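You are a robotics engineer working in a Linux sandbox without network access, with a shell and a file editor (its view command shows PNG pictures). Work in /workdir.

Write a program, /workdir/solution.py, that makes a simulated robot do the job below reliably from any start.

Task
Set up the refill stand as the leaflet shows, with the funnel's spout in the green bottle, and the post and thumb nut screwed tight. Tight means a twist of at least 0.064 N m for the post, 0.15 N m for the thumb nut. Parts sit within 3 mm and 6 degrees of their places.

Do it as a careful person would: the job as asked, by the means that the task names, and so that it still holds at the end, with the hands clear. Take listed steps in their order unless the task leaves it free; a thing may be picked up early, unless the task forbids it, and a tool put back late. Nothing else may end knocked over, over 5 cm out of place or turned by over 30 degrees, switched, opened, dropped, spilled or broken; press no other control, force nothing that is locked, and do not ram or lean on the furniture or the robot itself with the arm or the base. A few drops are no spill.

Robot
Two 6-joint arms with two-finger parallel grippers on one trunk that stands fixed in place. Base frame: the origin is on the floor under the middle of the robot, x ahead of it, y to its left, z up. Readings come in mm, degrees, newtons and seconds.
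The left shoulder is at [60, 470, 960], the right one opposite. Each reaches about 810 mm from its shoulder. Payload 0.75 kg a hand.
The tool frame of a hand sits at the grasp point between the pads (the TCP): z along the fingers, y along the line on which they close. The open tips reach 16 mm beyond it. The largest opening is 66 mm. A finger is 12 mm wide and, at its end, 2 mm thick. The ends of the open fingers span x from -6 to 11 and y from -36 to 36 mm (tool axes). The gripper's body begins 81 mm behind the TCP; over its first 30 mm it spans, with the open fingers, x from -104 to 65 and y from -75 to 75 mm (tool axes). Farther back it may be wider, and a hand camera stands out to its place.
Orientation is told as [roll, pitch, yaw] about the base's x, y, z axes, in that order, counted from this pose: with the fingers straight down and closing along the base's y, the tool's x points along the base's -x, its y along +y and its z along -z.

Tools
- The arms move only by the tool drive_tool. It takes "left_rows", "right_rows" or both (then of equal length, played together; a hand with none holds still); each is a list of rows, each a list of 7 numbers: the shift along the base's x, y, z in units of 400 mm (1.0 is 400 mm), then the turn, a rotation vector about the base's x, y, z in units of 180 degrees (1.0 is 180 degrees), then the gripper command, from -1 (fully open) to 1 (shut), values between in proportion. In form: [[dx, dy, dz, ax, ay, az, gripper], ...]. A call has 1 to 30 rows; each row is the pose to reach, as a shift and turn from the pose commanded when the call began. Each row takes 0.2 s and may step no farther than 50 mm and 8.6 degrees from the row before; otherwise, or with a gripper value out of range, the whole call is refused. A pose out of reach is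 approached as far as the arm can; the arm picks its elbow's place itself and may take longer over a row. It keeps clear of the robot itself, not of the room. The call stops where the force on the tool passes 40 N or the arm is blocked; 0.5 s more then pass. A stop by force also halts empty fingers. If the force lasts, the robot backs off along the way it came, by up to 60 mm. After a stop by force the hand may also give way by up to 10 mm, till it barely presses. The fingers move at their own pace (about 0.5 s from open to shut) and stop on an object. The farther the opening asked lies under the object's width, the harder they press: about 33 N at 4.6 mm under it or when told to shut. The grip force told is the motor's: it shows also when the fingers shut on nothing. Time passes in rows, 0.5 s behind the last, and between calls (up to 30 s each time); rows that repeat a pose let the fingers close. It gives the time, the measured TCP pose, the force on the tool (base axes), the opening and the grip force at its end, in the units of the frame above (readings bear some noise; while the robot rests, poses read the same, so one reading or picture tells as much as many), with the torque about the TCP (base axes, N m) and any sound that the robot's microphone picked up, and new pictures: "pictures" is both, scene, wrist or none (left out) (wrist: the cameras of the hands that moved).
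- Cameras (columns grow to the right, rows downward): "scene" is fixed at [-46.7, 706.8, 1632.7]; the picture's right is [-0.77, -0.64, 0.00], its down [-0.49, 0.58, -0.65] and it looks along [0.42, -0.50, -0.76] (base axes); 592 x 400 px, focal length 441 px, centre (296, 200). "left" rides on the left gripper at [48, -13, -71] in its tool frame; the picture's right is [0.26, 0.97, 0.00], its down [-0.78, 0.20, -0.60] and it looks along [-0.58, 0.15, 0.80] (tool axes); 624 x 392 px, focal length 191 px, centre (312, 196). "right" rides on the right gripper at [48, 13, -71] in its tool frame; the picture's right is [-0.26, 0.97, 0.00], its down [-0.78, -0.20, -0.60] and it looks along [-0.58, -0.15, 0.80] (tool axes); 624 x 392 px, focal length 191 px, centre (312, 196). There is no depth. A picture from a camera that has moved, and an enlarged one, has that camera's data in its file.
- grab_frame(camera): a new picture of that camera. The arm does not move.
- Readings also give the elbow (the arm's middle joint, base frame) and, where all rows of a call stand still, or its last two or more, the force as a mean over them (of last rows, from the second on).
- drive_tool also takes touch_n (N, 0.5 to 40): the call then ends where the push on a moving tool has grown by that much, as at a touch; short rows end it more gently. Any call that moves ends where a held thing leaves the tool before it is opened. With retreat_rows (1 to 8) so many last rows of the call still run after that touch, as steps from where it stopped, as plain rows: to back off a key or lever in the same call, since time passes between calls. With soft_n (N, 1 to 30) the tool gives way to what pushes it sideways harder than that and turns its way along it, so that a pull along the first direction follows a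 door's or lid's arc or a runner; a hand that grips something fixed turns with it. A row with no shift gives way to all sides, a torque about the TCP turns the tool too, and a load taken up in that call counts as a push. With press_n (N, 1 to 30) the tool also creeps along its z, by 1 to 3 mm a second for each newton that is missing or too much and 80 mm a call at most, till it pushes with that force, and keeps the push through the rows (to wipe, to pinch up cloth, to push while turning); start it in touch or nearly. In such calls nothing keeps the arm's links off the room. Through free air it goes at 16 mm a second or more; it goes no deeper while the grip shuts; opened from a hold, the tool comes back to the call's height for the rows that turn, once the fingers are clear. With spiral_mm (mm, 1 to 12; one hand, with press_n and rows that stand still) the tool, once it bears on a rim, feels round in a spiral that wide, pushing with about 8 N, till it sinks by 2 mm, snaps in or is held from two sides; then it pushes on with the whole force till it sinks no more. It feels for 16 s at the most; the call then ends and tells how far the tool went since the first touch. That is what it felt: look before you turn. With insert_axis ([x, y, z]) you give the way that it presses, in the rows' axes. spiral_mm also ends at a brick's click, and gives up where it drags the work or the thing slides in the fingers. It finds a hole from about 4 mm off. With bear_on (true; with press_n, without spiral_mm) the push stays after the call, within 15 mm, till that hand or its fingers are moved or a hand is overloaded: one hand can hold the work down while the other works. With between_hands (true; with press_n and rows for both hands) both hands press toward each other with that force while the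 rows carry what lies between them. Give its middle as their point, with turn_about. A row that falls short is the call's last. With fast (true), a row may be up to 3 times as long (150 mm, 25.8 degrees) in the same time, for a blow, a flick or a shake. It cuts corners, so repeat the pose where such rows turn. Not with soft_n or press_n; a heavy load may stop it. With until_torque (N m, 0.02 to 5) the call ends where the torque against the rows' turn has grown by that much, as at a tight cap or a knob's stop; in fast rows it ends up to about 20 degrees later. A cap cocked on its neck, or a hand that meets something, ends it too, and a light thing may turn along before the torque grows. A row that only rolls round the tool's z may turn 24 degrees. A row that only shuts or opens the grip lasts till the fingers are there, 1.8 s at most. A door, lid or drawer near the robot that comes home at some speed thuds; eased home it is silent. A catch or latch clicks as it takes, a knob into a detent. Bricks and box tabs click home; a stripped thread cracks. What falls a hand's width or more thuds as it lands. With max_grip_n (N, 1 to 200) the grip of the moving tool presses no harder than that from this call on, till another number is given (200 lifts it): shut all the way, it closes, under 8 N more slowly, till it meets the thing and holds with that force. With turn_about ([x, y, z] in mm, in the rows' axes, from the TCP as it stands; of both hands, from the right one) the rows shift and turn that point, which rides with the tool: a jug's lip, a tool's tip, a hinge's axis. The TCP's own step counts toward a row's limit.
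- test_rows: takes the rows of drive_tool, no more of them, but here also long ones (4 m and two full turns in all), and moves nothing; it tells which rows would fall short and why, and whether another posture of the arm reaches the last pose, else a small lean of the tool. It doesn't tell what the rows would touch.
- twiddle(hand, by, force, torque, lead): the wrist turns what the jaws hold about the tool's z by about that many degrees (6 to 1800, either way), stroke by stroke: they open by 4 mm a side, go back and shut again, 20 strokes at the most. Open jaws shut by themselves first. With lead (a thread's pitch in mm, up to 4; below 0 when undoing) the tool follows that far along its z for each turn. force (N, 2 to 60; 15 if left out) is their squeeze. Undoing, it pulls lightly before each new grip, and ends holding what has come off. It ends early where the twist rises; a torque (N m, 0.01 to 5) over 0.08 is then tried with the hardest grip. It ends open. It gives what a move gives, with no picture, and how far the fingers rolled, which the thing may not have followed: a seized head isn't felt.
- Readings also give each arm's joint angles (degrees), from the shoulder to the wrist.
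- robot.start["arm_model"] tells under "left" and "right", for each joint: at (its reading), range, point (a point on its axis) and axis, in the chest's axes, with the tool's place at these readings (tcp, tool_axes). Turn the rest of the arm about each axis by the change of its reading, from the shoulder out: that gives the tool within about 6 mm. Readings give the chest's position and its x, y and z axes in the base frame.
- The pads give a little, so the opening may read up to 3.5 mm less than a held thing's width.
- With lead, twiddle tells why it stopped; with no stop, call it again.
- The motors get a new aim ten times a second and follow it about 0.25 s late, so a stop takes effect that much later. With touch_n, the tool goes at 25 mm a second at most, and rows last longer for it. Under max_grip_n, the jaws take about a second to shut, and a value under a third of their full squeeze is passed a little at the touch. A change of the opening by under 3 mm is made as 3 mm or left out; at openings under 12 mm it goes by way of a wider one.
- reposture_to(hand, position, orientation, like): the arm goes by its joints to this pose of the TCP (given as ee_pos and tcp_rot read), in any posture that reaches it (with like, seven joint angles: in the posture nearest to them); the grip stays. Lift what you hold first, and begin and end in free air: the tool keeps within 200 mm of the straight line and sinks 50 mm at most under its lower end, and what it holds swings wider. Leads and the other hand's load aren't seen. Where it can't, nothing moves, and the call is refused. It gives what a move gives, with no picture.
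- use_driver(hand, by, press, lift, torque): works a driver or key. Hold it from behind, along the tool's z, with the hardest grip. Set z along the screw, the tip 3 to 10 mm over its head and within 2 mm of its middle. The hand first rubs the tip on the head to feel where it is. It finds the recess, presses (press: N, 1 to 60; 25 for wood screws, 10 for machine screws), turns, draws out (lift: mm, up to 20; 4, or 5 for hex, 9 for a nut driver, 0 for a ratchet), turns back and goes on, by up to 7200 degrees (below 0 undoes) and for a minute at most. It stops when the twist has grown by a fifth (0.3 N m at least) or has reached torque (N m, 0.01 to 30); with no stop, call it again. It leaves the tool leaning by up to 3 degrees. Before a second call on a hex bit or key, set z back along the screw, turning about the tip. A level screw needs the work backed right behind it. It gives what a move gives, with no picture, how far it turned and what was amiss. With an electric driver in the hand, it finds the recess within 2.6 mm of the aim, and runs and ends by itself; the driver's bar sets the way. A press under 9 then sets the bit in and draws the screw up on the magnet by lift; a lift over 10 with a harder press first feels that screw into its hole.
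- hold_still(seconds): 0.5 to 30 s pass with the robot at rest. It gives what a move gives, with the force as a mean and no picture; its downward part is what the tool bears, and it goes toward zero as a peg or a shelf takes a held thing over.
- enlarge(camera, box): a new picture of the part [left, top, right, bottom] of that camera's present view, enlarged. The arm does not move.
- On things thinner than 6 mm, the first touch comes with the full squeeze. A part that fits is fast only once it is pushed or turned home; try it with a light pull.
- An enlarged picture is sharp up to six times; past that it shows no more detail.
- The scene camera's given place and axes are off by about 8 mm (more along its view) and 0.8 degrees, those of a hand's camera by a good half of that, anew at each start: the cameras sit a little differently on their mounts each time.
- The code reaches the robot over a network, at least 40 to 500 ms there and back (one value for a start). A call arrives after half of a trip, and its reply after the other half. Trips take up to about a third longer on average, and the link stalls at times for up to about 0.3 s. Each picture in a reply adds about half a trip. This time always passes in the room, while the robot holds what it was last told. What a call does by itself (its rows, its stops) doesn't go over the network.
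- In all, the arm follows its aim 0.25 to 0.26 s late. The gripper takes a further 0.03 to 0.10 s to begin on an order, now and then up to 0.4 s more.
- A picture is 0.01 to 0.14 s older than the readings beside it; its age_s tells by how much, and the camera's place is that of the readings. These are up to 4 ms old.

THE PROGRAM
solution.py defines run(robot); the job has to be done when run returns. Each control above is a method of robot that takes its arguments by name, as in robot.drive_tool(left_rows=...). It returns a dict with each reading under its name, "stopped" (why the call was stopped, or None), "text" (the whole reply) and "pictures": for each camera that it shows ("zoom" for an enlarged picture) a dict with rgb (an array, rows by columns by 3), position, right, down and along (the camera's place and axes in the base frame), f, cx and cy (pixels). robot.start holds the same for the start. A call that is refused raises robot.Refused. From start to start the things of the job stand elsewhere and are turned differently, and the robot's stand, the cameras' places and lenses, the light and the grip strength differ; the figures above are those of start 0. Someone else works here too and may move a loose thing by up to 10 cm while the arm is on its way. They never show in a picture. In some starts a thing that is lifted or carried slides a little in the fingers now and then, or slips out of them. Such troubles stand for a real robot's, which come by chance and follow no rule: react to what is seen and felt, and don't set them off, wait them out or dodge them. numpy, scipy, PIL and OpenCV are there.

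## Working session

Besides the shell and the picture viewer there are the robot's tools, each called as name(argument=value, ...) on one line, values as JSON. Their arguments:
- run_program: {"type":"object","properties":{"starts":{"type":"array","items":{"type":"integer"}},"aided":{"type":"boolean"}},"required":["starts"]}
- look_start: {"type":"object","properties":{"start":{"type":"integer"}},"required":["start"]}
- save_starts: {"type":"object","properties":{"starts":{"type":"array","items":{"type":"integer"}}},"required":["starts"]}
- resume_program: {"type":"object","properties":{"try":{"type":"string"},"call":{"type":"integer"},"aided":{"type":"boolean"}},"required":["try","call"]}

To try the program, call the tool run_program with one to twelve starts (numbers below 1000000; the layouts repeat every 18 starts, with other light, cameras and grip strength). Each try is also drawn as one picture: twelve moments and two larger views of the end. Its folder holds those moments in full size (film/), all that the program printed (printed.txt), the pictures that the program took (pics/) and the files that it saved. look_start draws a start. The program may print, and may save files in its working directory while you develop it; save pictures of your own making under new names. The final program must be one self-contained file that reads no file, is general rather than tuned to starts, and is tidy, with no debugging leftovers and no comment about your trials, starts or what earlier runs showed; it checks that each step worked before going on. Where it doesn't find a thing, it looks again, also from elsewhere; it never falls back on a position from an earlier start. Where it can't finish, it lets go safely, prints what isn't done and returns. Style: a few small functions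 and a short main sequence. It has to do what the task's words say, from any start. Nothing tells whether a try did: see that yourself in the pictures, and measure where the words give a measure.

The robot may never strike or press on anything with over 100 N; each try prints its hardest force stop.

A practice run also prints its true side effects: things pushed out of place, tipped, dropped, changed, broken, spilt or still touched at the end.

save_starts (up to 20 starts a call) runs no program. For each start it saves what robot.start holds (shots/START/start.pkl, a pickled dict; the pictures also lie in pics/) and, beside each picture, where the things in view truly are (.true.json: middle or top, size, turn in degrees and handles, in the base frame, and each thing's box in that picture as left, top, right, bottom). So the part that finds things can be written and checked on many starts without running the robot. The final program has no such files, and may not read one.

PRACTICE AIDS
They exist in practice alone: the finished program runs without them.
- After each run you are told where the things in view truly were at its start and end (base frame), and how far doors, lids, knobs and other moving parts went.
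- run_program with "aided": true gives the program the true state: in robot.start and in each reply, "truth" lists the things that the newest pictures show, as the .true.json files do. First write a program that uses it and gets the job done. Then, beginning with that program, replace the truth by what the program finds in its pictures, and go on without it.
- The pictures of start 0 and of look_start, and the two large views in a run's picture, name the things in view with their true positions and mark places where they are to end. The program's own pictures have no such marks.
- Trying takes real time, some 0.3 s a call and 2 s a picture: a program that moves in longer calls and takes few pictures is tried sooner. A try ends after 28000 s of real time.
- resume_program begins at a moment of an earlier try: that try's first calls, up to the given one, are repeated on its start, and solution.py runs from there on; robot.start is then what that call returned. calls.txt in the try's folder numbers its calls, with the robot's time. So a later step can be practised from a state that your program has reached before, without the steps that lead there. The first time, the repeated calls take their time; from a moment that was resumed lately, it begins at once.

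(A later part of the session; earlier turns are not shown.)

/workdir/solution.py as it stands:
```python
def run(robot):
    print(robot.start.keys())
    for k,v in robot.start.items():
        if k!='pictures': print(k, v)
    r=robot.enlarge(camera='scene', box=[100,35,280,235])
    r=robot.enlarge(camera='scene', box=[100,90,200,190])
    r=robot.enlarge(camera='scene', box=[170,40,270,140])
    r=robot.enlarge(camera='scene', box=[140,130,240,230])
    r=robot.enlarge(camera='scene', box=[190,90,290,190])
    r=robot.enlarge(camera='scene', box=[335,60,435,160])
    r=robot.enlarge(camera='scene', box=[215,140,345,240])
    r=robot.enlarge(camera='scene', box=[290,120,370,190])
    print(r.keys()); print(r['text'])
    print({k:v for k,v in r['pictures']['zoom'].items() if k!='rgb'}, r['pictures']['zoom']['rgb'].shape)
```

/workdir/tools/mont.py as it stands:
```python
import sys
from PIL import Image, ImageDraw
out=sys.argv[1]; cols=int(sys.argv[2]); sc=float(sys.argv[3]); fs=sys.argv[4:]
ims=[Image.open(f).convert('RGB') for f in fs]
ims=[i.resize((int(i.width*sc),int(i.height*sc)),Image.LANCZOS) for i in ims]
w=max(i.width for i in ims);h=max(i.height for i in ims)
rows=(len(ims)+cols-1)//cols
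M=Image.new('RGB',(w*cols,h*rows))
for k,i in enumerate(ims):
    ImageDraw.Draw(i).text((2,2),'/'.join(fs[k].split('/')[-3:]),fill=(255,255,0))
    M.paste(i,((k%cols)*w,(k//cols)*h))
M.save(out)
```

View /workdir/v/a.png

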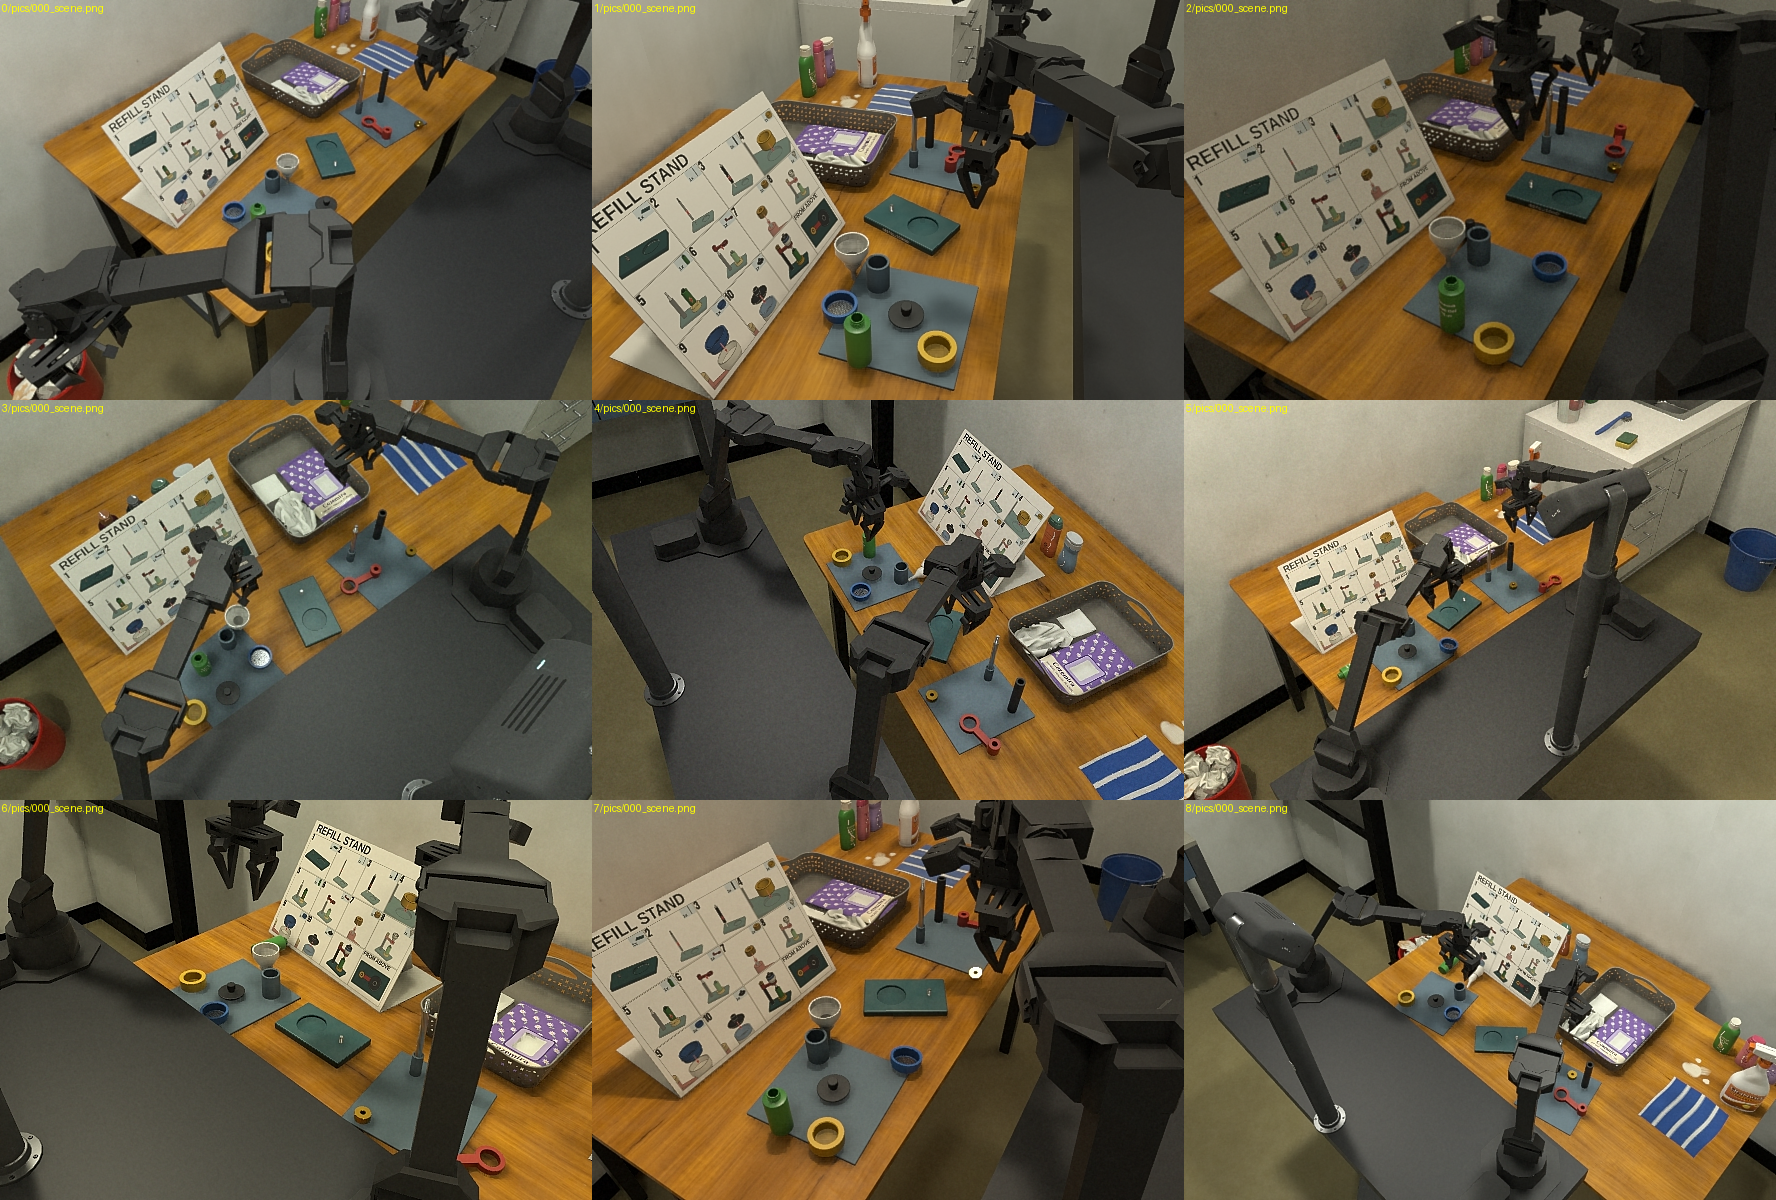

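View /workdir/v/b.png

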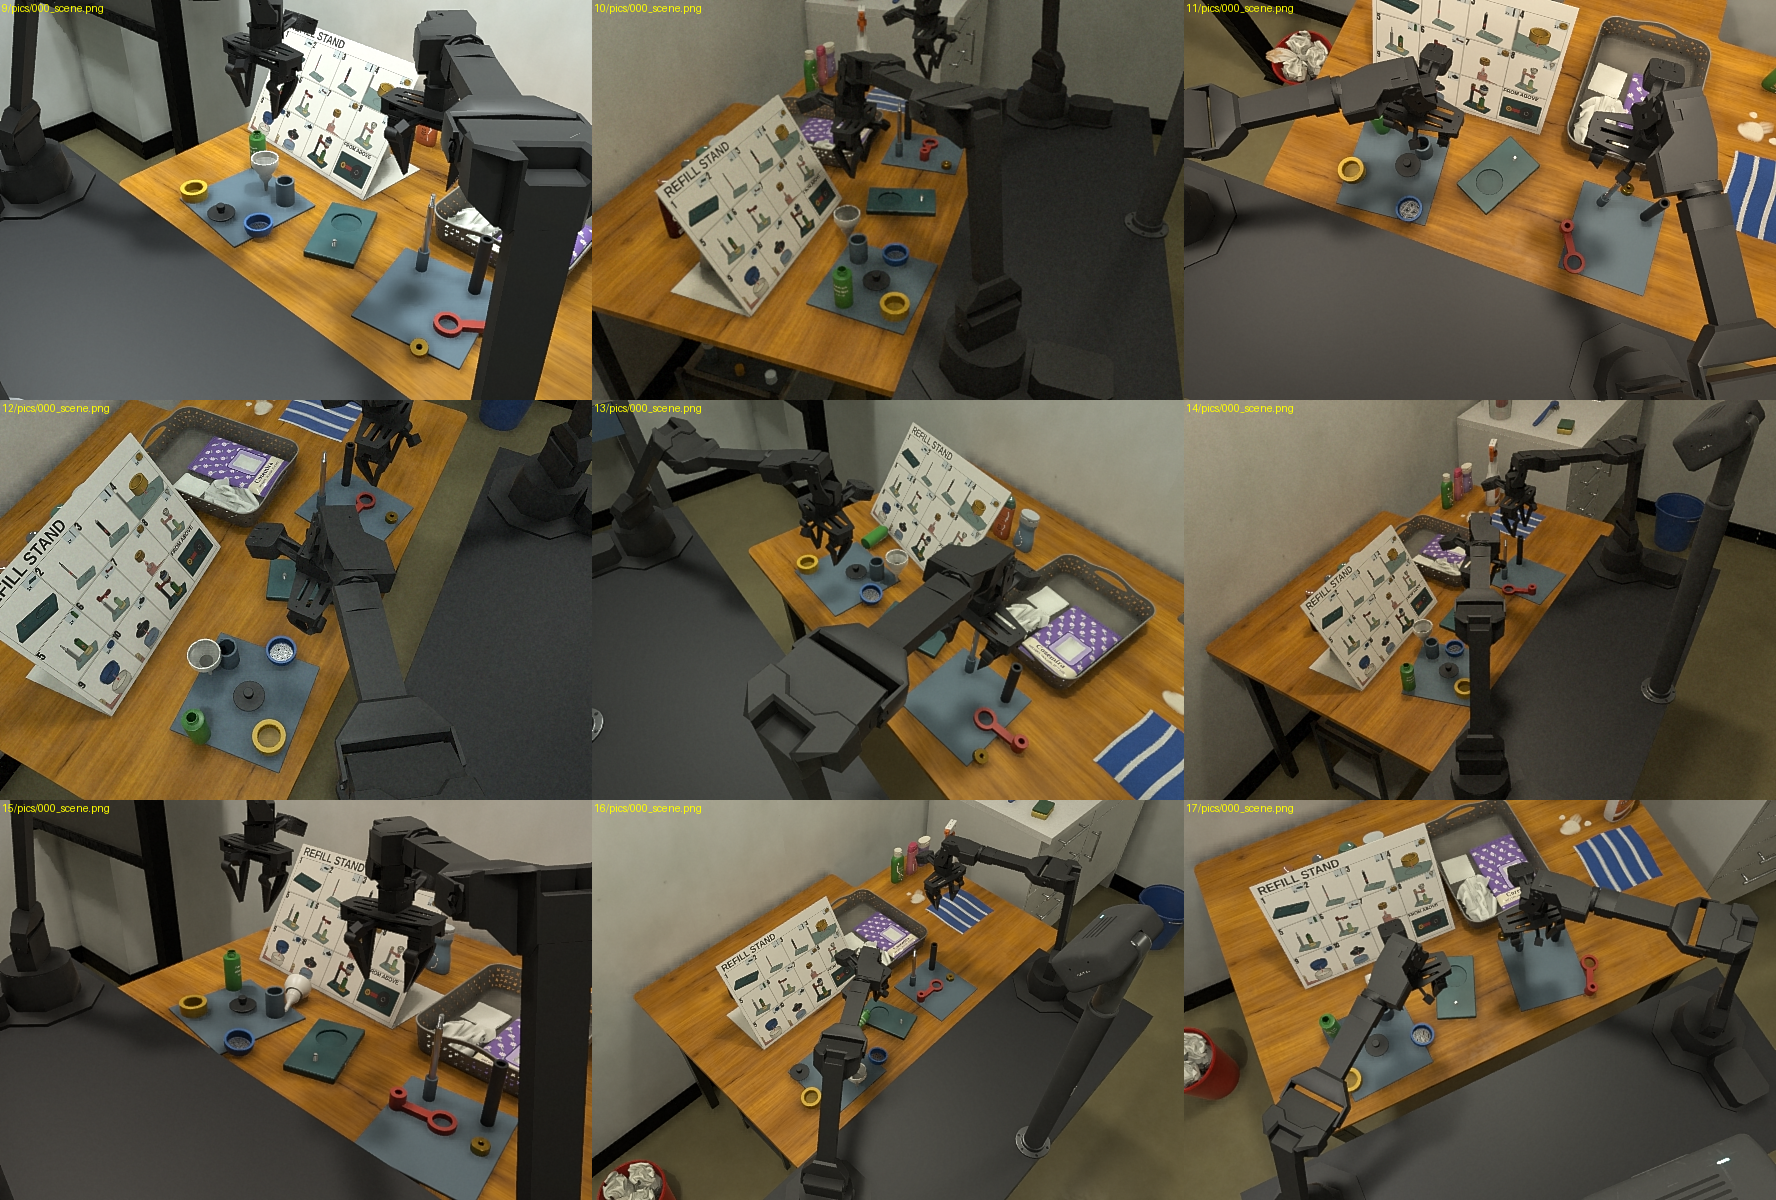

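```bash
cd /workdir; cat > tools/tr.py <<'E'
import pickle,json,glob,sys
for s in map(int,sys.argv[1:]):
    st=pickle.load(open(f'shots/{s}/start.pkl','rb'))
    T={}
    for f in glob.glob(f'shots/{s}/pics/*.true.json'):
        for t in json.load(open(f))['things']:
            if t['name'] not in T or 'foot_top_z' in t: T[t['name']]=t
    print('==',s, st['left_ee_pos'], st['right_ee_pos'], st['chest position'], st['pictures']['scene']['position'], st['pictures']['scene']['f'],st['pictures']['left']['f'])
    sh={'stand foot':'foot','spacer sleeve':'sleeve','ring arm':'arm','bottle cup':'cup','refill bottle':'bottle','funnel lid':'lid','thumb nut':'nut','post board':'pb','funnel board':'fb'}
    print('  ','; '.join((f"{sh.get(n,n)[:9]} {t['centre'][0]:.0f},{t['centre'][1]:.0f} z{t['foot_top_z'][0]:.0f}-{t['foot_top_z'][1]:.0f} y{t['yaw']:.0f}"+(f" T{t['tilt']}" if t['tilt'] else '')) if 'foot_top_z' in t else str({k:v for k,v in t.items() if k!='box'}) for n,t in sorted(T.items())))
E
python3 tools/tr.py $(seq 0 17)
```

```text
== 0 [340.5, 697.4, 968.5] [260.1, -125.5, 1093.1] [-0.0, 0.0, 960.0] [ -46.7  706.8 1632.7] 440.9 190.8
   cup 358,284 z748-785 y124 T10; funnel 495,86 z756-840 y38; lid 364,83 z756-784 y-75; post 531,-298 z756-922 y-101; pb 458,-330 z750-801 y-101; bottle 444,252 z756-848 y10; arm 440,-267 z756-786 y-13; sleeve 511,-396 z756-874 y-101; foot 476,-77 z750-780 y-34; strainer 523,261 z756-777 y59; nut 350,-367 z756-770 y123
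== 1 [345.4, 67.6, 970.5] [345.2, -234.8, 1055.0] [0.0, 0.1, 960.0] [ 305.6  697.8 1398.8] 506.7 190.8
   cup 371,215 z756-780 y-91; funnel 546,91 z750-834 y68; fb 437,155 z750-812 y-91; lid 433,155 z756-784 y-91; post 532,-290 z756-922 y-99; pb 461,-324 z750-801 y-99; bottle 480,250 z756-848 y12; refill st 729,151 z750-1015 y-96; arm 444,-339 z756-786 y-93; sleeve 516,-389 z756-874 y-99; foot 484,-81 z750-780 y158; strainer 540,174 z756-777 y171; nut 378,-223 z756-770 y-72
== 2 [370.6, 191.5, 1031.6] [382.3, -164.9, 971.4] [-0.1, 0.0, 960.2] [ 106.4  835.3 1383. ] 544.6 190.8
   cup 326,374 z756-780 y-87; {'name': 'crumpled wet wipe', 'centre': [644.0, -126.0, 762.0], 'corners': [[701.0, -99.0, 753.0], [578.0, -87.0, 778.0], [586.0, -156.0, 760.0], [704.0, -167.0, 769.0]], 'top_z': 778.0, 'own_corners': [[578.0, -87.0, 778.0], [610.0, -163.0, 753.0], [680.0, -180.0, 770.0], [669.0, -83.0, 753.0]], 'lies_open': 0.54}; {'name': 'fresh wet wipe', 'centre': [689.0, -241.0, 760.0], 'corners': [[765.0, -288.0, 759.0], [764.0, -194.0, 759.0], [614.0, -195.0, 759.0], [615.0, -288.0, 759.0]], 'top_z': 760.0, 'own_corners': [[614.0, -223.0, 760.0], [614.0, -260.0, 760.0], [764.0, -260.0, 760.0], [764.0, -222.0, 760.0]], 'lies_open': 0.65}; funnel 472,256 z756-840 y82; fb 377,273 z750-812 y-93; lid 483,159 z748-789 y-29 T13; {'name': 'pack of wet wipes', 'centre': [690.0, -242.0, 759.0], 'corners': [[800.0, -308.0, 760.0], [800.0, -175.0, 760.0], [579.0, -175.0, 760.0], [579.0, -308.0, 760.0]], 'top_z': 768.0}; post 476,-175 z756-922 y-87; pb 413,-223 z750-801 y-87; bottle 400,364 z756-848 y-177; refill st 671,287 z750-1015 y-94; arm 342,-280 z756-786 y99; sleeve 480,-275 z756-874 y-87; foot 392,-19 z750-780 y-180; strainer 317,188 z756-777 y-34; nut 316,-175 z756-770 y-110
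== 3 [339.1, 95.9, 997.4] [420.6, -298.7, 1024.0] [0.0, 0.1, 960.0] [-111.   264.4 2046.1] 549.5 190.8
   cup 247,281 z749-784 y-167 T10; {'name': 'crumpled wet wipe', 'centre': [544.0, -226.0, 762.0], 'corners': [[601.0, -199.0, 753.0], [478.0, -187.0, 778.0], [486.0, -256.0, 760.0], [604.0, -267.0, 769.0]], 'top_z': 778.0, 'own_corners': [[478.0, -187.0, 778.0], [510.0, -263.0, 753.0], [580.0, -280.0, 770.0], [569.0, -183.0, 753.0]], 'lies_open': 0.54}; {'name': 'fresh wet wipe', 'centre': [589.0, -341.0, 760.0], 'corners': [[665.0, -388.0, 759.0], [664.0, -294.0, 759.0], [514.0, -295.0, 759.0], [515.0, -388.0, 759.0]], 'top_z': 760.0, 'own_corners': [[514.0, -323.0, 760.0], [514.0, -360.0, 760.0], [664.0, -360.0, 760.0], [664.0, -322.0, 760.0]], 'lies_open': 0.65}; funnel 362,78 z756-840 y-116; fb 280,171 z750-812 y-84; lid 241,194 z756-784 y82; {'name': 'pack of wet wipes', 'centre': [590.0, -342.0, 759.0], 'corners': [[700.0, -408.0, 760.0], [700.0, -275.0, 760.0], [479.0, -275.0, 760.0], [479.0, -408.0, 760.0]], 'top_z': 768.0}; post 352,-265 z756-922 y-84; pb 292,-317 z750-801 y-84; bottle 326,208 z756-848 y-74; refill st 583,141 z750-1015 y-85; arm 285,-246 z756-786 y82; sleeve 363,-364 z756-874 y-84; foot 296,-90 z750-780 y168; strainer 267,83 z756-777 y137; nut 272,-406 z756-770 y124
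== 4 [338.9, 96.9, 1026.6] [406.7, -228.1, 997.9] [-0.1, 0.0, 959.9] [ -56.8 -831.4 1876.2] 549.5 190.8
   cup 346,281 z756-780 y-90; {'name': 'crumpled wet wipe', 'centre': [694.0, -226.0, 762.0], 'corners': [[751.0, -199.0, 753.0], [628.0, -187.0, 778.0], [636.0, -256.0, 760.0], [754.0, -267.0, 769.0]], 'top_z': 778.0, 'own_corners': [[628.0, -187.0, 778.0], [660.0, -263.0, 753.0], [730.0, -280.0, 770.0], [719.0, -183.0, 753.0]], 'lies_open': 0.54}; {'name': 'fresh wet wipe', 'centre': [739.0, -341.0, 760.0], 'corners': [[815.0, -388.0, 759.0], [814.0, -294.0, 759.0], [664.0, -295.0, 759.0], [665.0, -388.0, 759.0]], 'top_z': 760.0, 'own_corners': [[664.0, -323.0, 760.0], [664.0, -360.0, 760.0], [814.0, -360.0, 760.0], [814.0, -322.0, 760.0]], 'lies_open': 0.65}; funnel 524,119 z721-821 y-67 T74; fb 404,189 z750-812 y-90; lid 400,189 z756-784 y-90; {'name': 'pack of wet wipes', 'centre': [740.0, -342.0, 759.0], 'corners': [[850.0, -408.0, 760.0], [850.0, -275.0, 760.0], [629.0, -275.0, 760.0], [629.0, -408.0, 760.0]], 'top_z': 768.0}; plastic b 773,-294 z750-827 y-90; post 500,-261 z756-922 y-90; pb 435,-307 z750-801 y-90; bottle 430,270 z756-848 y-113; arm 395,-384 z756-786 y100; sleeve 500,-361 z756-874 y-90; foot 462,-84 z750-780 y41; strainer 337,131 z756-777 y-90; nut 348,-248 z756-770 y85
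== 5 [286.7, -20.0, 970.0] [371.8, -425.6, 993.3] [-0.2, 0.0, 960.2] [-626.8  679.5 2042.7] 549.5 190.8
   cup 296,172 z756-780 y-107; {'name': 'crumpled wet wipe', 'centre': [594.0, -326.0, 762.0], 'corners': [[651.0, -299.0, 753.0], [528.0, -287.0, 778.0], [536.0, -356.0, 760.0], [654.0, -367.0, 769.0]], 'top_z': 778.0, 'own_corners': [[528.0, -287.0, 778.0], [560.0, -363.0, 753.0], [630.0, -380.0, 770.0], [619.0, -283.0, 753.0]], 'lies_open': 0.54}; {'name': 'fresh wet wipe', 'centre': [640.0, -441.0, 760.0], 'corners': [[715.0, -488.0, 759.0], [714.0, -394.0, 759.0], [564.0, -394.0, 759.0], [565.0, -488.0, 759.0]], 'top_z': 760.0, 'own_corners': [[564.0, -422.0, 760.0], [565.0, -460.0, 760.0], [715.0, -460.0, 760.0], [714.0, -422.0, 760.0]], 'lies_open': 0.65}; funnel 474,13 z726-814 y-108 T75; fb 354,76 z750-812 y-91; lid 351,76 z756-784 y-91; {'name': 'pack of wet wipes', 'centre': [640.0, -442.0, 759.0], 'corners': [[750.0, -507.0, 760.0], [750.0, -375.0, 760.0], [529.0, -375.0, 760.0], [529.0, -508.0, 760.0]], 'top_z': 768.0}; post 434,-343 z756-922 y-94; pb 366,-384 z750-801 y-94; bottle 398,243 z742-795 y-2 T90; refill st 627,69 z750-1015 y-87; arm 272,-489 z750-789 y-84 T5; sleeve 428,-443 z756-874 y-94; foot 398,-156 z750-780 y98; strainer 281,-31 z749-784 y-94 T14; nut 349,-383 z756-770 y112
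== 6 [281.3, 63.3, 1062.2] [381.5, -282.1, 1082.5] [-0.1, 0.0, 960.1] [-262.4 -608.7 1456.9] 549.5 190.8
   cup 280,264 z756-780 y48; {'name': 'crumpled wet wipe', 'centre': [594.0, -226.0, 762.0], 'corners': [[651.0, -199.0, 753.0], [528.0, -187.0, 778.0], [536.0, -256.0, 760.0], [654.0, -267.0, 769.0]], 'top_z': 778.0, 'own_corners': [[528.0, -187.0, 778.0], [560.0, -263.0, 753.0], [630.0, -280.0, 770.0], [619.0, -183.0, 753.0]], 'lies_open': 0.54}; {'name': 'fresh wet wipe', 'centre': [640.0, -341.0, 760.0], 'corners': [[715.0, -388.0, 759.0], [714.0, -294.0, 759.0], [564.0, -294.0, 759.0], [565.0, -388.0, 759.0]], 'top_z': 760.0, 'own_corners': [[564.0, -322.0, 760.0], [565.0, -360.0, 760.0], [715.0, -360.0, 760.0], [714.0, -322.0, 760.0]], 'lies_open': 0.65}; funnel 409,163 z756-840 y128; fb 323,177 z750-812 y-93; lid 319,177 z756-784 y-93; {'name': 'pack of wet wipes', 'centre': [640.0, -342.0, 759.0], 'corners': [[750.0, -407.0, 760.0], [750.0, -275.0, 760.0], [529.0, -275.0, 760.0], [529.0, -408.0, 760.0]], 'top_z': 768.0}; post 406,-245 z756-922 y-81; pb 348,-299 z750-801 y-81; bottle 501,253 z742-795 y84 T90; refill st 629,109 z750-1015 y-98; arm 302,-418 z749-790 y-40 T5; sleeve 421,-344 z756-874 y-81; foot 364,-51 z750-780 y91; strainer 243,137 z756-777 y93; nut 255,-247 z756-770 y34
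== 7 [273.2, 93.1, 1058.9] [386.8, -154.4, 970.8] [0.1, -0.0, 960.0] [ 124.5  629.6 1471. ] 501.1 190.8
   cup 433,317 z756-780 y169; {'name': 'crumpled wet wipe', 'centre': [744.0, -176.0, 762.0], 'corners': [[801.0, -149.0, 753.0], [678.0, -137.0, 778.0], [686.0, -206.0, 760.0], [804.0, -217.0, 769.0]], 'top_z': 778.0, 'own_corners': [[678.0, -137.0, 778.0], [710.0, -213.0, 753.0], [780.0, -230.0, 770.0], [769.0, -133.0, 753.0]], 'lies_open': 0.54}; funnel 561,135 z756-840 y-158; fb 485,231 z750-812 y-86; lid 481,231 z756-784 y-86; post 556,-228 z756-922 y-89; pb 492,-274 z750-801 y-89; bottle 512,332 z756-848 y34; arm 456,-349 z756-786 y-172; sleeve 558,-328 z756-874 y-89; foot 491,-38 z750-780 y31; strainer 403,114 z749-782 y91 T12; nut 392,-178 z750-775 y5 T25
== 8 [348.7, 47.9, 969.9] [367.4, -326.1, 1040.6] [-0.0, 0.1, 959.9] [-431.2 -812.6 2225.3] 549.5 190.8
   cup 258,226 z756-780 y-14; {'name': 'crumpled wet wipe', 'centre': [594.0, -276.0, 762.0], 'corners': [[651.0, -249.0, 753.0], [528.0, -237.0, 778.0], [536.0, -306.0, 760.0], [654.0, -317.0, 769.0]], 'top_z': 778.0, 'own_corners': [[528.0, -237.0, 778.0], [560.0, -313.0, 753.0], [630.0, -330.0, 770.0], [619.0, -233.0, 753.0]], 'lies_open': 0.54}; {'name': 'fresh wet wipe', 'centre': [640.0, -391.0, 760.0], 'corners': [[715.0, -438.0, 759.0], [714.0, -344.0, 759.0], [564.0, -344.0, 759.0], [565.0, -438.0, 759.0]], 'top_z': 760.0, 'own_corners': [[564.0, -372.0, 760.0], [565.0, -410.0, 760.0], [715.0, -410.0, 760.0], [714.0, -372.0, 760.0]], 'lies_open': 0.65}; funnel 486,133 z725-810 y24 T70; fb 327,149 z750-812 y-80; lid 324,148 z756-784 y-80; {'name': 'pack of wet wipes', 'centre': [640.0, -392.0, 759.0], 'corners': [[750.0, -457.0, 760.0], [750.0, -325.0, 760.0], [529.0, -325.0, 760.0], [529.0, -458.0,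 760.0]], 'top_z': 768.0}; post 396,-323 z756-922 y-79; pb 340,-379 z750-801 y-79; bottle 477,240 z742-795 y99 T90; refill st 638,105 z750-1015 y-92; arm 337,-426 z756-786 y88; sleeve 414,-421 z756-874 y-79; foot 362,-122 z750-780 y131; strainer 322,61 z756-777 y-80; nut 413,-373 z756-770 y-153
== 9 [337.5, 103.6, 1040.9] [364.3, -204.0, 1032.8] [0.1, 0.0, 959.9] [-201.5 -524.7 1439.8] 549.5 190.8
   cup 319,319 z756-780 y95; {'name': 'crumpled wet wipe', 'centre': [644.0, -176.0, 762.0], 'corners': [[701.0, -149.0, 753.0], [578.0, -137.0, 778.0], [586.0, -206.0, 760.0], [704.0, -217.0, 769.0]], 'top_z': 778.0, 'own_corners': [[578.0, -137.0, 778.0], [610.0, -213.0, 753.0], [680.0, -230.0, 770.0], [669.0, -133.0, 753.0]], 'lies_open': 0.54}; {'name': 'fresh wet wipe', 'centre': [689.0, -291.0, 760.0], 'corners': [[765.0, -338.0, 759.0], [764.0, -244.0, 759.0], [614.0, -245.0, 759.0], [615.0, -338.0, 759.0]], 'top_z': 760.0, 'own_corners': [[614.0, -273.0, 760.0], [614.0, -310.0, 760.0], [764.0, -310.0, 760.0], [764.0, -272.0, 760.0]], 'lies_open': 0.65}; funnel 442,223 z756-840 y-155; fb 385,223 z750-812 y-96; lid 315,223 z756-784 y-89; {'name': 'pack of wet wipes', 'centre': [690.0, -292.0, 759.0], 'corners': [[800.0, -358.0, 760.0], [800.0, -225.0, 760.0], [579.0, -225.0, 760.0], [579.0, -358.0, 760.0]], 'top_z': 768.0}; post 467,-165 z756-922 y-80; pb 410,-220 z750-801 y-80; bottle 497,308 z756-848 y-87; refill st 677,248 z750-1015 y-95; arm 402,-301 z756-786 y129; sleeve 484,-263 z756-874 y-80; foot 442,4 z750-780 y23; strainer 337,132 z756-777 y-90; nut 308,-268 z749-775 y180 T24
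== 10 [367.8, 196.2, 998.8] [315.5, -158.1, 1057.7] [-0.2, -0.1, 960.3] [  16.6 1050.1 1558.8] 549.5 190.8
   cup 249,330 z756-780 y-94; {'name': 'crumpled wet wipe', 'centre': [594.0, -176.0, 762.0], 'corners': [[651.0, -149.0, 753.0], [528.0, -137.0, 778.0], [536.0, -206.0, 760.0], [654.0, -217.0, 769.0]], 'top_z': 778.0, 'own_corners': [[528.0, -137.0, 778.0], [560.0, -213.0, 753.0], [630.0, -230.0, 770.0], [619.0, -133.0, 753.0]], 'lies_open': 0.54}; {'name': 'elbow rub flip lid', 'centre': [801.0, 171.0, 893.0], 'handles': [[786.0, 172.0, 892.0]], 'moves': 'turns', 'axis': [0.07, 1.0, 0.0], 'pivot': [816.0, 170.0, 890.0], 'now': -0.0, 'shut_open': [0.0, 150.0]}; funnel 415,158 z750-834 y-30; fb 313,267 z750-812 y-94; lid 309,268 z756-784 y-94; {'name': 'night lotion flip lid', 'centre': [805.0, 249.0, 893.0], 'handles': [[790.0, 248.0, 892.0]], 'moves': 'turns', 'axis': [-0.07, 1.0, 0.0], 'pivot': [820.0, 250.0, 890.0], 'now': -0.0, 'shut_open': [0.0, 150.0]}; post 416,-232 z756-922 y-87; pb 353,-280 z750-801 y-87; bottle 352,340 z756-848 y-177; refill st 597,216 z750-1015 y-93; arm 345,-280 z756-786 y-87; sleeve 421,-332 z756-874 y-87; foot 343,-21 z750-780 y15; strainer 294,184 z756-777 y-35; nut 275,-214 z756-770 y-10
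== 11 [349.9, 38.2, 970.0] [358.4, -303.8, 1091.2] [0.1, 0.0, 959.8] [  53.7 -179.7 1758.8] 462.5 190.8
   cup 286,213 z756-780 y-117; {'name': 'crumpled wet wipe', 'centre': [594.0, -276.0, 762.0], 'corners': [[651.0, -249.0, 753.0], [528.0, -237.0, 778.0], [536.0, -306.0, 760.0], [654.0, -317.0, 769.0]], 'top_z': 778.0, 'own_corners': [[528.0, -237.0, 778.0], [560.0, -313.0, 753.0], [630.0, -330.0, 770.0], [619.0, -233.0, 753.0]], 'lies_open': 0.54}; {'name': 'fresh wet wipe', 'centre': [640.0, -391.0, 760.0], 'corners': [[715.0, -438.0, 759.0], [714.0, -344.0, 759.0], [564.0, -344.0, 759.0], [565.0, -438.0, 759.0]], 'top_z': 760.0, 'own_corners': [[564.0, -372.0, 760.0], [565.0, -410.0, 760.0], [715.0, -410.0, 760.0], [714.0, -372.0, 760.0]], 'lies_open': 0.65}; funnel 465,121 z729-815 y-82 T67; fb 320,126 z750-812 y-85; lid 343,100 z756-784 y10; {'name': 'pack of wet wipes', 'centre': [640.0, -392.0, 759.0], 'corners': [[750.0, -457.0, 760.0], [750.0, -325.0, 760.0], [529.0, -325.0, 760.0], [529.0, -458.0, 760.0]], 'top_z': 768.0}; post 408,-339 z756-922 y-89; pb 343,-385 z750-801 y-89; bottle 412,193 z756-848 y23; refill st 610,52 z750-1015 y-89; arm 287,-303 z756-786 y-150; sleeve 409,-439 z756-874 y-89; foot 392,-102 z750-780 y153; strainer 246,56 z756-777 y-73; nut 456,-386 z749-773 y-113 T18
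== 12 [343.7, 77.2, 970.2] [358.3, -214.7, 1015.9] [-0.0, 0.0, 960.0] [ 207.8  434.1 1602.6] 488.4 190.8
   cup 352,227 z756-780 y-85; {'name': 'crumpled wet wipe', 'centre': [694.0, -226.0, 762.0], 'corners': [[751.0, -199.0, 753.0], [628.0, -187.0, 778.0], [636.0, -256.0, 760.0], [754.0, -267.0, 769.0]], 'top_z': 778.0, 'own_corners': [[628.0, -187.0, 778.0], [660.0, -263.0, 753.0], [730.0, -280.0, 770.0], [719.0, -183.0, 753.0]], 'lies_open': 0.54}; funnel 510,165 z756-840 y-63; fb 425,175 z750-812 y-85; lid 421,175 z756-784 y-85; post 499,-309 z756-922 y-102; pb 426,-338 z750-801 y-102; bottle 465,273 z756-848 y30; refill st 733,111 z750-1015 y-87; arm 418,-336 z756-786 y-102; sleeve 478,-406 z756-874 y-102; foot 434,-105 z750-780 y-158; strainer 408,70 z756-777 y128; nut 338,-347 z756-770 y-129
== 13 [351.4, 11.4, 969.1] [390.3, -371.8, 997.2] [-0.0, -0.1, 960.1] [  36.5 -647.8 1568.6] 435.9 190.8
   cup 383,210 z756-780 y119; {'name': 'crumpled wet wipe', 'centre': [694.0, -276.0, 762.0], 'corners': [[751.0, -249.0, 753.0], [628.0, -237.0, 778.0], [636.0, -306.0, 760.0], [754.0, -317.0, 769.0]], 'top_z': 778.0, 'own_corners': [[628.0, -237.0, 778.0], [660.0, -313.0, 753.0], [730.0, -330.0, 770.0], [719.0, -233.0, 753.0]], 'lies_open': 0.54}; {'name': 'fresh wet wipe', 'centre': [740.0, -391.0, 760.0], 'corners': [[815.0, -438.0, 759.0], [814.0, -344.0, 759.0], [664.0, -344.0, 759.0], [665.0, -438.0, 759.0]], 'top_z': 760.0, 'own_corners': [[664.0, -372.0, 760.0], [665.0, -410.0, 760.0], [815.0, -410.0, 760.0], [814.0, -372.0, 760.0]], 'lies_open': 0.65}; funnel 547,23 z756-840 y141; fb 452,121 z750-812 y-89; lid 476,111 z756-784 y84; {'name': 'pack of wet wipes', 'centre': [740.0, -392.0, 759.0], 'corners': [[850.0, -457.0, 760.0], [850.0, -325.0, 760.0], [629.0, -325.0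, 760.0], [629.0, -458.0, 760.0]], 'top_z': 768.0}; post 501,-303 z756-922 y-85; pb 441,-354 z750-801 y-85; bottle 604,197 z742-795 y103 T90; refill st 737,96 z750-1015 y-97; arm 444,-447 z750-793 y101 T6; sleeve 511,-402 z756-874 y-85; foot 477,-136 z750-780 y-70; strainer 456,12 z747-785 y-26 T13; nut 377,-461 z748-775 y-39 T21
== 14 [276.9, 81.6, 1049.8] [306.9, -175.0, 1074.8] [0.1, 0.0, 960.0] [-269.3 1028.2 1984. ] 549.5 190.8
   cup 266,199 z756-780 y-74; {'name': 'crumpled wet wipe', 'centre': [594.0, -226.0, 762.0], 'corners': [[651.0, -199.0, 753.0], [528.0, -187.0, 778.0], [536.0, -256.0, 760.0], [654.0, -267.0, 769.0]], 'top_z': 778.0, 'own_corners': [[528.0, -187.0, 778.0], [560.0, -263.0, 753.0], [630.0, -280.0, 770.0], [619.0, -183.0, 753.0]], 'lies_open': 0.54}; funnel 464,108 z756-840 y-170; fb 347,162 z750-812 y-74; lid 344,161 z756-784 y-74; post 405,-298 z756-922 y-94; pb 337,-338 z750-801 y-94; bottle 412,262 z756-848 y-107; refill st 626,133 z750-1015 y-87; arm 327,-257 z756-786 y22; sleeve 398,-397 z756-874 y-94; foot 426,-72 z750-780 y-89; strainer 372,82 z756-777 y66; nut 448,-320 z749-774 y169 T22
== 15 [367.3, 198.4, 1023.2] [333.6, -113.1, 994.8] [0.1, 0.1, 960.0] [-253.6 -508.5 1364.4] 549.5 190.8
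   cup 300,332 z756-780 y-98; {'name': 'crumpled wet wipe', 'centre': [594.0, -126.0, 762.0], 'corners': [[651.0, -99.0, 753.0], [528.0, -87.0, 778.0], [536.0, -156.0, 760.0], [654.0, -167.0, 769.0]], 'top_z': 778.0, 'own_corners': [[528.0, -87.0, 778.0], [560.0, -163.0, 753.0], [630.0, -180.0, 770.0], [619.0, -83.0, 753.0]], 'lies_open': 0.54}; {'name': 'fresh wet wipe', 'centre': [640.0, -241.0, 760.0], 'corners': [[715.0, -288.0, 759.0], [714.0, -194.0, 759.0], [564.0, -194.0, 759.0], [565.0, -288.0, 759.0]], 'top_z': 760.0, 'own_corners': [[564.0, -222.0, 760.0], [565.0, -260.0, 760.0], [715.0, -260.0, 760.0], [714.0, -222.0, 760.0]], 'lies_open': 0.65}; funnel 468,206 z723-818 y119 T74; fb 359,264 z750-812 y-98; lid 380,267 z756-784 y-102; {'name': 'pack of wet wipes', 'centre': [640.0, -242.0, 759.0], 'corners': [[750.0, -307.0, 760.0], [750.0, -175.0, 760.0], [529.0, -175.0, 760.0], [529.0, -308.0, 760.0]], 'top_z': 768.0}; post 406,-175 z756-922 y-82; pb 348,-228 z750-801 y-82; bottle 424,348 z756-848 y23; refill st 645,198 z750-1015 y-93; arm 359,-191 z756-786 y-82; sleeve 420,-274 z756-874 y-82; foot 389,40 z750-780 y19; strainer 281,165 z747-784 y-76 T13; nut 359,-294 z756-770 y-44
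== 16 [346.9, 59.0, 969.9] [431.1, -373.6, 1027.8] [-0.0, -0.0, 960.1] [-343.   713.8 2164.6] 549.5 190.8
   cup 331,291 z749-783 y8 T9; {'name': 'crumpled wet wipe', 'centre': [594.0, -226.0, 762.0], 'corners': [[651.0, -199.0, 753.0], [528.0, -187.0, 778.0], [536.0, -256.0, 760.0], [654.0, -267.0, 769.0]], 'top_z': 778.0, 'own_corners': [[528.0, -187.0, 778.0], [560.0, -263.0, 753.0], [630.0, -280.0, 770.0], [619.0, -183.0, 753.0]], 'lies_open': 0.54}; {'name': 'fresh wet wipe', 'centre': [640.0, -341.0, 760.0], 'corners': [[715.0, -388.0, 759.0], [714.0, -294.0, 759.0], [564.0, -294.0, 759.0], [565.0, -388.0, 759.0]], 'top_z': 760.0, 'own_corners': [[564.0, -322.0, 760.0], [565.0, -360.0, 760.0], [715.0, -360.0, 760.0], [714.0, -322.0, 760.0]], 'lies_open': 0.65}; funnel 271,170 z756-840 y-2; fb 350,175 z750-812 y-90; lid 423,258 z756-784 y71; {'name': 'pack of wet wipes', 'centre': [640.0, -342.0, 759.0], 'corners': [[750.0, -407.0, 760.0], [750.0, -275.0, 760.0], [529.0, -275.0, 760.0], [529.0, -408.0, 760.0]], 'top_z': 768.0}; post 416,-233 z756-922 y-89; pb 352,-279 z750-801 y-89; bottle 421,15 z742-818 y-165 T74; refill st 663,69 z750-1015 y-90; arm 352,-247 z756-786 y-91; sleeve 417,-333 z756-874 y-89; foot 378,-69 z750-780 y17; strainer 295,59 z748-782 y-109 T10; nut 341,-342 z756-770 y-27
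== 17 [339.6, 95.7, 1035.9] [375.3, -181.4, 997.8] [0.0, 0.1, 960.2] [ -81.9  159.7 2064.3] 549.5 190.8
   cup 323,316 z756-780 y81; {'name': 'crumpled wet wipe', 'centre': [644.0, -176.0, 762.0], 'corners': [[701.0, -149.0, 753.0], [578.0, -137.0, 778.0], [586.0, -206.0, 760.0], [704.0, -217.0, 769.0]], 'top_z': 778.0, 'own_corners': [[578.0, -137.0, 778.0], [610.0, -213.0, 753.0], [680.0, -230.0, 770.0], [669.0, -133.0, 753.0]], 'lies_open': 0.54}; {'name': 'fresh wet wipe', 'centre': [689.0, -291.0, 760.0], 'corners': [[765.0, -338.0, 759.0], [764.0, -244.0, 759.0], [614.0, -245.0, 759.0], [615.0, -338.0, 759.0]], 'top_z': 760.0, 'own_corners': [[614.0, -273.0, 760.0], [614.0, -310.0, 760.0], [764.0, -310.0, 760.0], [764.0, -272.0, 760.0]], 'lies_open': 0.65}; funnel 507,165 z726-814 y-106 T75; fb 382,225 z750-812 y-88; lid 378,225 z756-784 y-88; {'name': 'pack of wet wipes', 'centre': [690.0, -292.0, 759.0], 'corners': [[800.0, -358.0, 760.0], [800.0, -225.0, 760.0], [579.0, -225.0, 760.0], [579.0, -358.0, 760.0]], 'top_z': 768.0}; post 464,-213 z756-922 y-99; pb 392,-247 z750-801 y-99; bottle 460,305 z756-848 y-105; refill st 692,123 z750-1015 y-91; arm 315,-341 z749-790 y-29 T8; sleeve 448,-311 z756-874 y-99; foot 436,-14 z750-780 y-23; strainer 352,115 z747-785 y110 T13; nut 512,-189 z749-775 y-86 T24
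```

```bash
cd /workdir
cat > tools/tr.py <<'E'
import pickle,json,glob,sys
sh={'stand foot':'foot','spacer sleeve':'sleeve','ring arm':'arm','bottle cup':'cup','refill bottle':'bottle','funnel lid':'lid','thumb nut':'nut','post board':'pb','funnel board':'fb','funnel':'funnel','post':'post','strainer':'strainer'}
for s in map(int,sys.argv[1:]):
    T={}
    for f in glob.glob(f'shots/{s}/pics/*.true.json'):
        for t in json.load(open(f))['things']:
            if t['name'] in sh: T[t['name']]=t
    print(s,'; '.join((f"{sh[n]} {t['centre'][0]:.0f},{t['centre'][1]:.0f},{t['centre'][2]:.0f} y{t['yaw']:.0f}"+(f" T{t['tilt']}" if t['tilt'] else '')) for n,t in sorted(T.items())))
E
cat > base.py <<'E'
import numpy as np, time, pickle
from scipy.spatial.transform import Rotation as Rot
DOWN=np.diag([-1.,1,-1])
def rot_of(rpy): return Rot.from_euler('xyz',rpy,degrees=True).as_matrix()@DOWN
def rpy_of(R): return Rot.from_matrix(R@DOWN).as_euler('xyz',degrees=True)
def tool(az,tilt,roll=0):
    return Rot.from_euler('ZYZ',[az,-tilt,roll],degrees=True).as_matrix()@DOWN
class Arm:
    def __init__(s,robot,side):
        s.robot=robot;s.side=side;s.g=-1;s.log=[];s.take(robot.start)
        s.cp=s.p.copy();s.cR=s.R.copy()
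    def take(s,r):
        s.r=r;s.p=np.array(r[s.side+'_ee_pos']);s.R=rot_of(r[s.side+'_tcp_rot']);s.q=np.array(r[s.side+'_joint angles'])
        s.F=np.array(r[s.side+'_force']);s.M=np.array(r[s.side+'_moment']);s.gap=r[s.side+'_finger_gap']
    def step(s,d,w=(0,0,0),g=None,mm=40,deg=8,hold=0,**kw):
        d=np.array(d,float);w=np.array(w,float)
        if g is not None: s.g=g
        n=max(1,int(np.ceil(max(np.linalg.norm(d)/mm,np.linalg.norm(w)/deg))))
        done=0
        while done<n:
            k=min(30-hold,n-done)
            rows=[list(d*(i+1)/n/400)+list(w*(i+1)/n/180)+[s.g] for i in range(k)]
            done+=k
            if done==n: rows+= [rows[-1]]*hold
            r=s.robot.drive_tool(**{s.side+'_rows':rows},**kw);s.take(r)
            if r['stopped']: print('STOP',r['stopped']);break
        s.cp=s.cp+d;s.cR=Rot.from_rotvec(w,degrees=True).as_matrix()@s.cR
        return r
    def go(s,p,R=None,**kw):
        w=np.zeros(3) if R is None else Rot.from_matrix(R@s.cR.T).as_rotvec(degrees=True)
        return s.step(np.array(p)-s.cp,w,**kw)
    def show(s,tag=''):
        print(tag,s.side,'t',s.r['time'],'p',s.p,'err',(s.p-s.cp).round(1),'rerr',Rot.from_matrix(s.R@s.cR.T).as_rotvec(degrees=True).round(1),'q',s.q,'F',s.F,'M',s.M,'gap',s.gap)
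E
cat > exp.py <<'E'
def run(robot):
    t0=time.time()
    R=Arm(robot,'right');L=Arm(robot,'left')
    R.go([260,-200,1093],hold=1);R.show()
    R.go([400,-100,900],tool(45,0),hold=1);R.show()
    print(R.r['text'])
    print('real',time.time()-t0)
    robot.grab_frame(camera='right')
    print('real',time.time()-t0)
    for i in range(12):
        R.step([1,0,0]);R.show('+x')
    for i in range(12):
        R.step([-1,0,0]);R.show('-x')
    for i in range(8):
        R.step([0,1,0]);R.show('+y')
    for i in range(8):
        R.step([0,-1,0]);R.show('-y')
    for i in range(8):
        R.step([0,0,1]);R.show('+z')
    for i in range(8):
        R.step([0,0,-1]);R.show('-z')
    print('real',time.time()-t0)
    L.go([300,300,1050],tool(-60,45),hold=1);L.show()
    L.go([330,130,950],tool(-70,75),hold=1);L.show()
    robot.grab_frame(camera='left')
    robot.enlarge(camera='left',box=[212,100,412,300])
    robot.grab_frame(camera='scene')
    print('real',time.time()-t0)
E
cat base.py exp.py > solution.py
```

```text
(no output)
```

run_program(starts=[0])

```text
start 0: the program ran to its end; ended at 65 s after 64 calls; force stops 0; side effects: none; picture: runs/003_start0/film.png
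truly, at the start (base frame, mm): stand foot middle [476.0, -77.0, 765.0], turned -34.0 degrees; spacer sleeve middle [511.0, -396.0, 815.0], turned -101.0 degrees; ring arm middle [440.0, -267.0, 771.0], turned -13.0 degrees; bottle cup middle [358.0, 284.0, 767.0], turned 124.0 degrees; refill bottle middle [444.0, 252.0, 802.0], turned 10.0 degrees; funnel middle [495.0, 86.0, 798.0], turned 38.0 degrees; strainer middle [523.0, 261.0, 766.0], turned 59.0 degrees; funnel lid middle [364.0, 83.0, 770.0], turned -75.0 degrees; post middle [531.0, -298.0, 839.0], turned -101.0 degrees; thumb nut middle [350.0, -367.0, 763.0], turned 123.0 degrees; post board middle [458.0, -330.0, 775.0], turned -101.0 degrees
truly, at the end (base frame, mm): stand foot middle [476.0, -77.0, 765.0], turned -34.0 degrees; spacer sleeve middle [511.0, -396.0, 815.0], turned -101.0 degrees; ring arm middle [440.0, -267.0, 771.0], turned -13.0 degrees; bottle cup middle [358.0, 284.0, 767.0], turned 124.0 degrees; refill bottle middle [444.0, 252.0, 802.0], turned 10.0 degrees; funnel middle [495.0, 86.0, 798.0], turned 38.0 degrees; strainer middle [523.0, 261.0, 766.0], turned 59.0 degrees; funnel lid middle [364.0, 83.0, 770.0], turned -75.0 degrees; post middle [531.0, -298.0, 839.0], turned -101.0 degrees; thumb nut middle [350.0, -367.0, 763.0], turned 123.0 degrees; funnel board middle [446.0, 177.0, 781.0], turned -85.0 degrees; post board middle [458.0, -330.0, 775.0], turned -101.0 degrees; crumpled wet wipe middle [694.0, -226.0, 762.0], its own corners [[628.0, -187.0, 778.0], [660.0, -263.0, 753.0], [730.0, -280.0, 770.0], [719.0, -183.0, 753.0]], 54% lying open; refill stand leaflet middle [731.0, 195.0, 883.0], turned -80.0 degrees; fresh wet wipe middle [740.0, -341.0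, 760.0], its own corners [[664.0, -322.0, 760.0], [665.0, -360.0, 760.0], [815.0, -360.0, 760.0], [814.0, -322.0, 760.0]], 65% lying open; pack of wet wipes middle [740.0, -342.0, 759.0]
p 65.9
+z right t 48.2 p [ 395.9 -102.4  892.1] err [ -4.1  -2.4 -12.9] rerr [-0.6  1.7  0.2] q [47.3 33.7  0.  72.8  0.8 75.2  1.8] F [ 0.2  0.  -1.5] M [ 0.1  -0.05  0.01] gap 65.9
+z right t 49.2 p [ 395.6 -102.6  892.4] err [ -4.4  -2.6 -13.6] rerr [-0.7  1.7  0.2] q [47.2 33.6  0.  72.7  0.8 75.4  1.8] F [ 0.2  0.2 -1.6] M [ 0.07 -0.06 -0.01] gap 65.9
+z right t 50.1 p [ 395.4 -102.9  892.8] err [ -4.6  -2.9 -14.2] rerr [-0.8  1.8  0.2] q [47.2 33.6  0.  72.7  0.8 75.5  1.8] F [ 0.2  1.4 -2.1] M [ 0.1  -0.08  0.01] gap 65.9
+z right t 51.1 p [ 395.8 -102.8  893.9] err [ -4.2  -2.8 -14.1] rerr [-0.8  1.8  0.2] q [47.2 33.6  0.  72.5  0.8 75.7  1.8] F [ 0.7  0.9 -1.4] M [ 0.08 -0.08 -0.03] gap 65.9
-z right t 52.1 p [ 395.9 -102.7  894.3] err [ -4.1  -2.7 -12.7] rerr [-0.7  1.7  0.2] q [47.2 33.6  0.  72.5  0.8 75.7  1.8] F [ 0.2  0.9 -1.6] M [ 0.09 -0.08  0.04] gap 65.9
-z right t 53.0 p [ 396.  -102.5  894.7] err [ -4.   -2.5 -11.3] rerr [-0.7  1.7  0.2] q [47.2 33.5  0.  72.5  0.8 75.7  1.8] F [ 0.8  2.  -1.2] M [-0.03  0.05  0.  ] gap 65.9
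-z right t 54.0 p [ 396.1 -102.5  894.9] err [ -3.9  -2.5 -10.1] rerr [-0.6  1.6  0.2] q [47.2 33.5  0.  72.5  0.8 75.7  1.8] F [ 2.4  2.3 -0.9] M [-0.07  0.09 -0.02] gap 65.9
-z right t 55.0 p [ 396.4 -102.3  895.1] err [-3.6 -2.3 -8.9] rerr [-0.6  1.6  0.2] q [47.2 33.5  0.  72.5  0.8 75.6  1.8] F [ 2.4  1.4 -0.9] M [-0.05  0.11  0.  ] gap 65.9
-z right t 56.0 p [ 396.7 -101.9  894.9] err [-3.3 -1.9 -8.1] rerr [-0.4  1.5  0.2] q [47.2 33.5  0.  72.6  0.8 75.3  1.8] F [ 2.2  3.6 -0.3] M [-0.04  0.06  0.02] gap 65.9
-z right t 57.0 p [ 397.  -101.8  895. ] err [-3.  -1.8 -7. ] rerr [-0.3  1.4  0.2] q [47.2 33.4  0.  72.6  0.8 75.3  1.8] F [2.4 3.2 0.4] M [-0.1   0.06  0.  ] gap 65.9
-z right t 58.0 p [ 397.2 -101.6  895. ] err [-2.8 -1.6 -6. ] rerr [-0.2  1.3  0.2] q [47.2 33.4  0.  72.6  0.8 75.2  1.8] F [ 2.1  2.5 -0.9] M [-0.09  0.05  0.04] gap 65.9
-z right t 58.9 p [ 396.8 -102.2  894. ] err [-3.2 -2.2 -6. ] rerr [-0.3  1.4  0.2] q [47.2 33.4  0.  72.9  0.8 74.9  1.8] F [ 2.8  2.3 -0.1] M [-0.03  0.07 -0.02] gap 65.9
real 34.46396517753601
 left t 62.1 p [ 300.1  301.8 1051.7] err [0.1 1.8 1.7] rerr [ 0.1 -0.   0.1] q [ 15.3 -34.5   0.  133.6  38.6  52.4 -61. ] F [ 2.5 -0.3 -0.3] M [ 0.05  0.06 -0.05] gap 65.9
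 left t 64.1 p [329.1 135.6 948. ] err [-0.9  5.6 -2. ] rerr [0.2 0.4 0.9] q [  37.6    5.8    0.   141.2  137.2   47.9 -157.1] F [-1.9  2.   0.8] M [ 0.08  0.02 -0.02] gap 65.9
real 38.762763023376465
```

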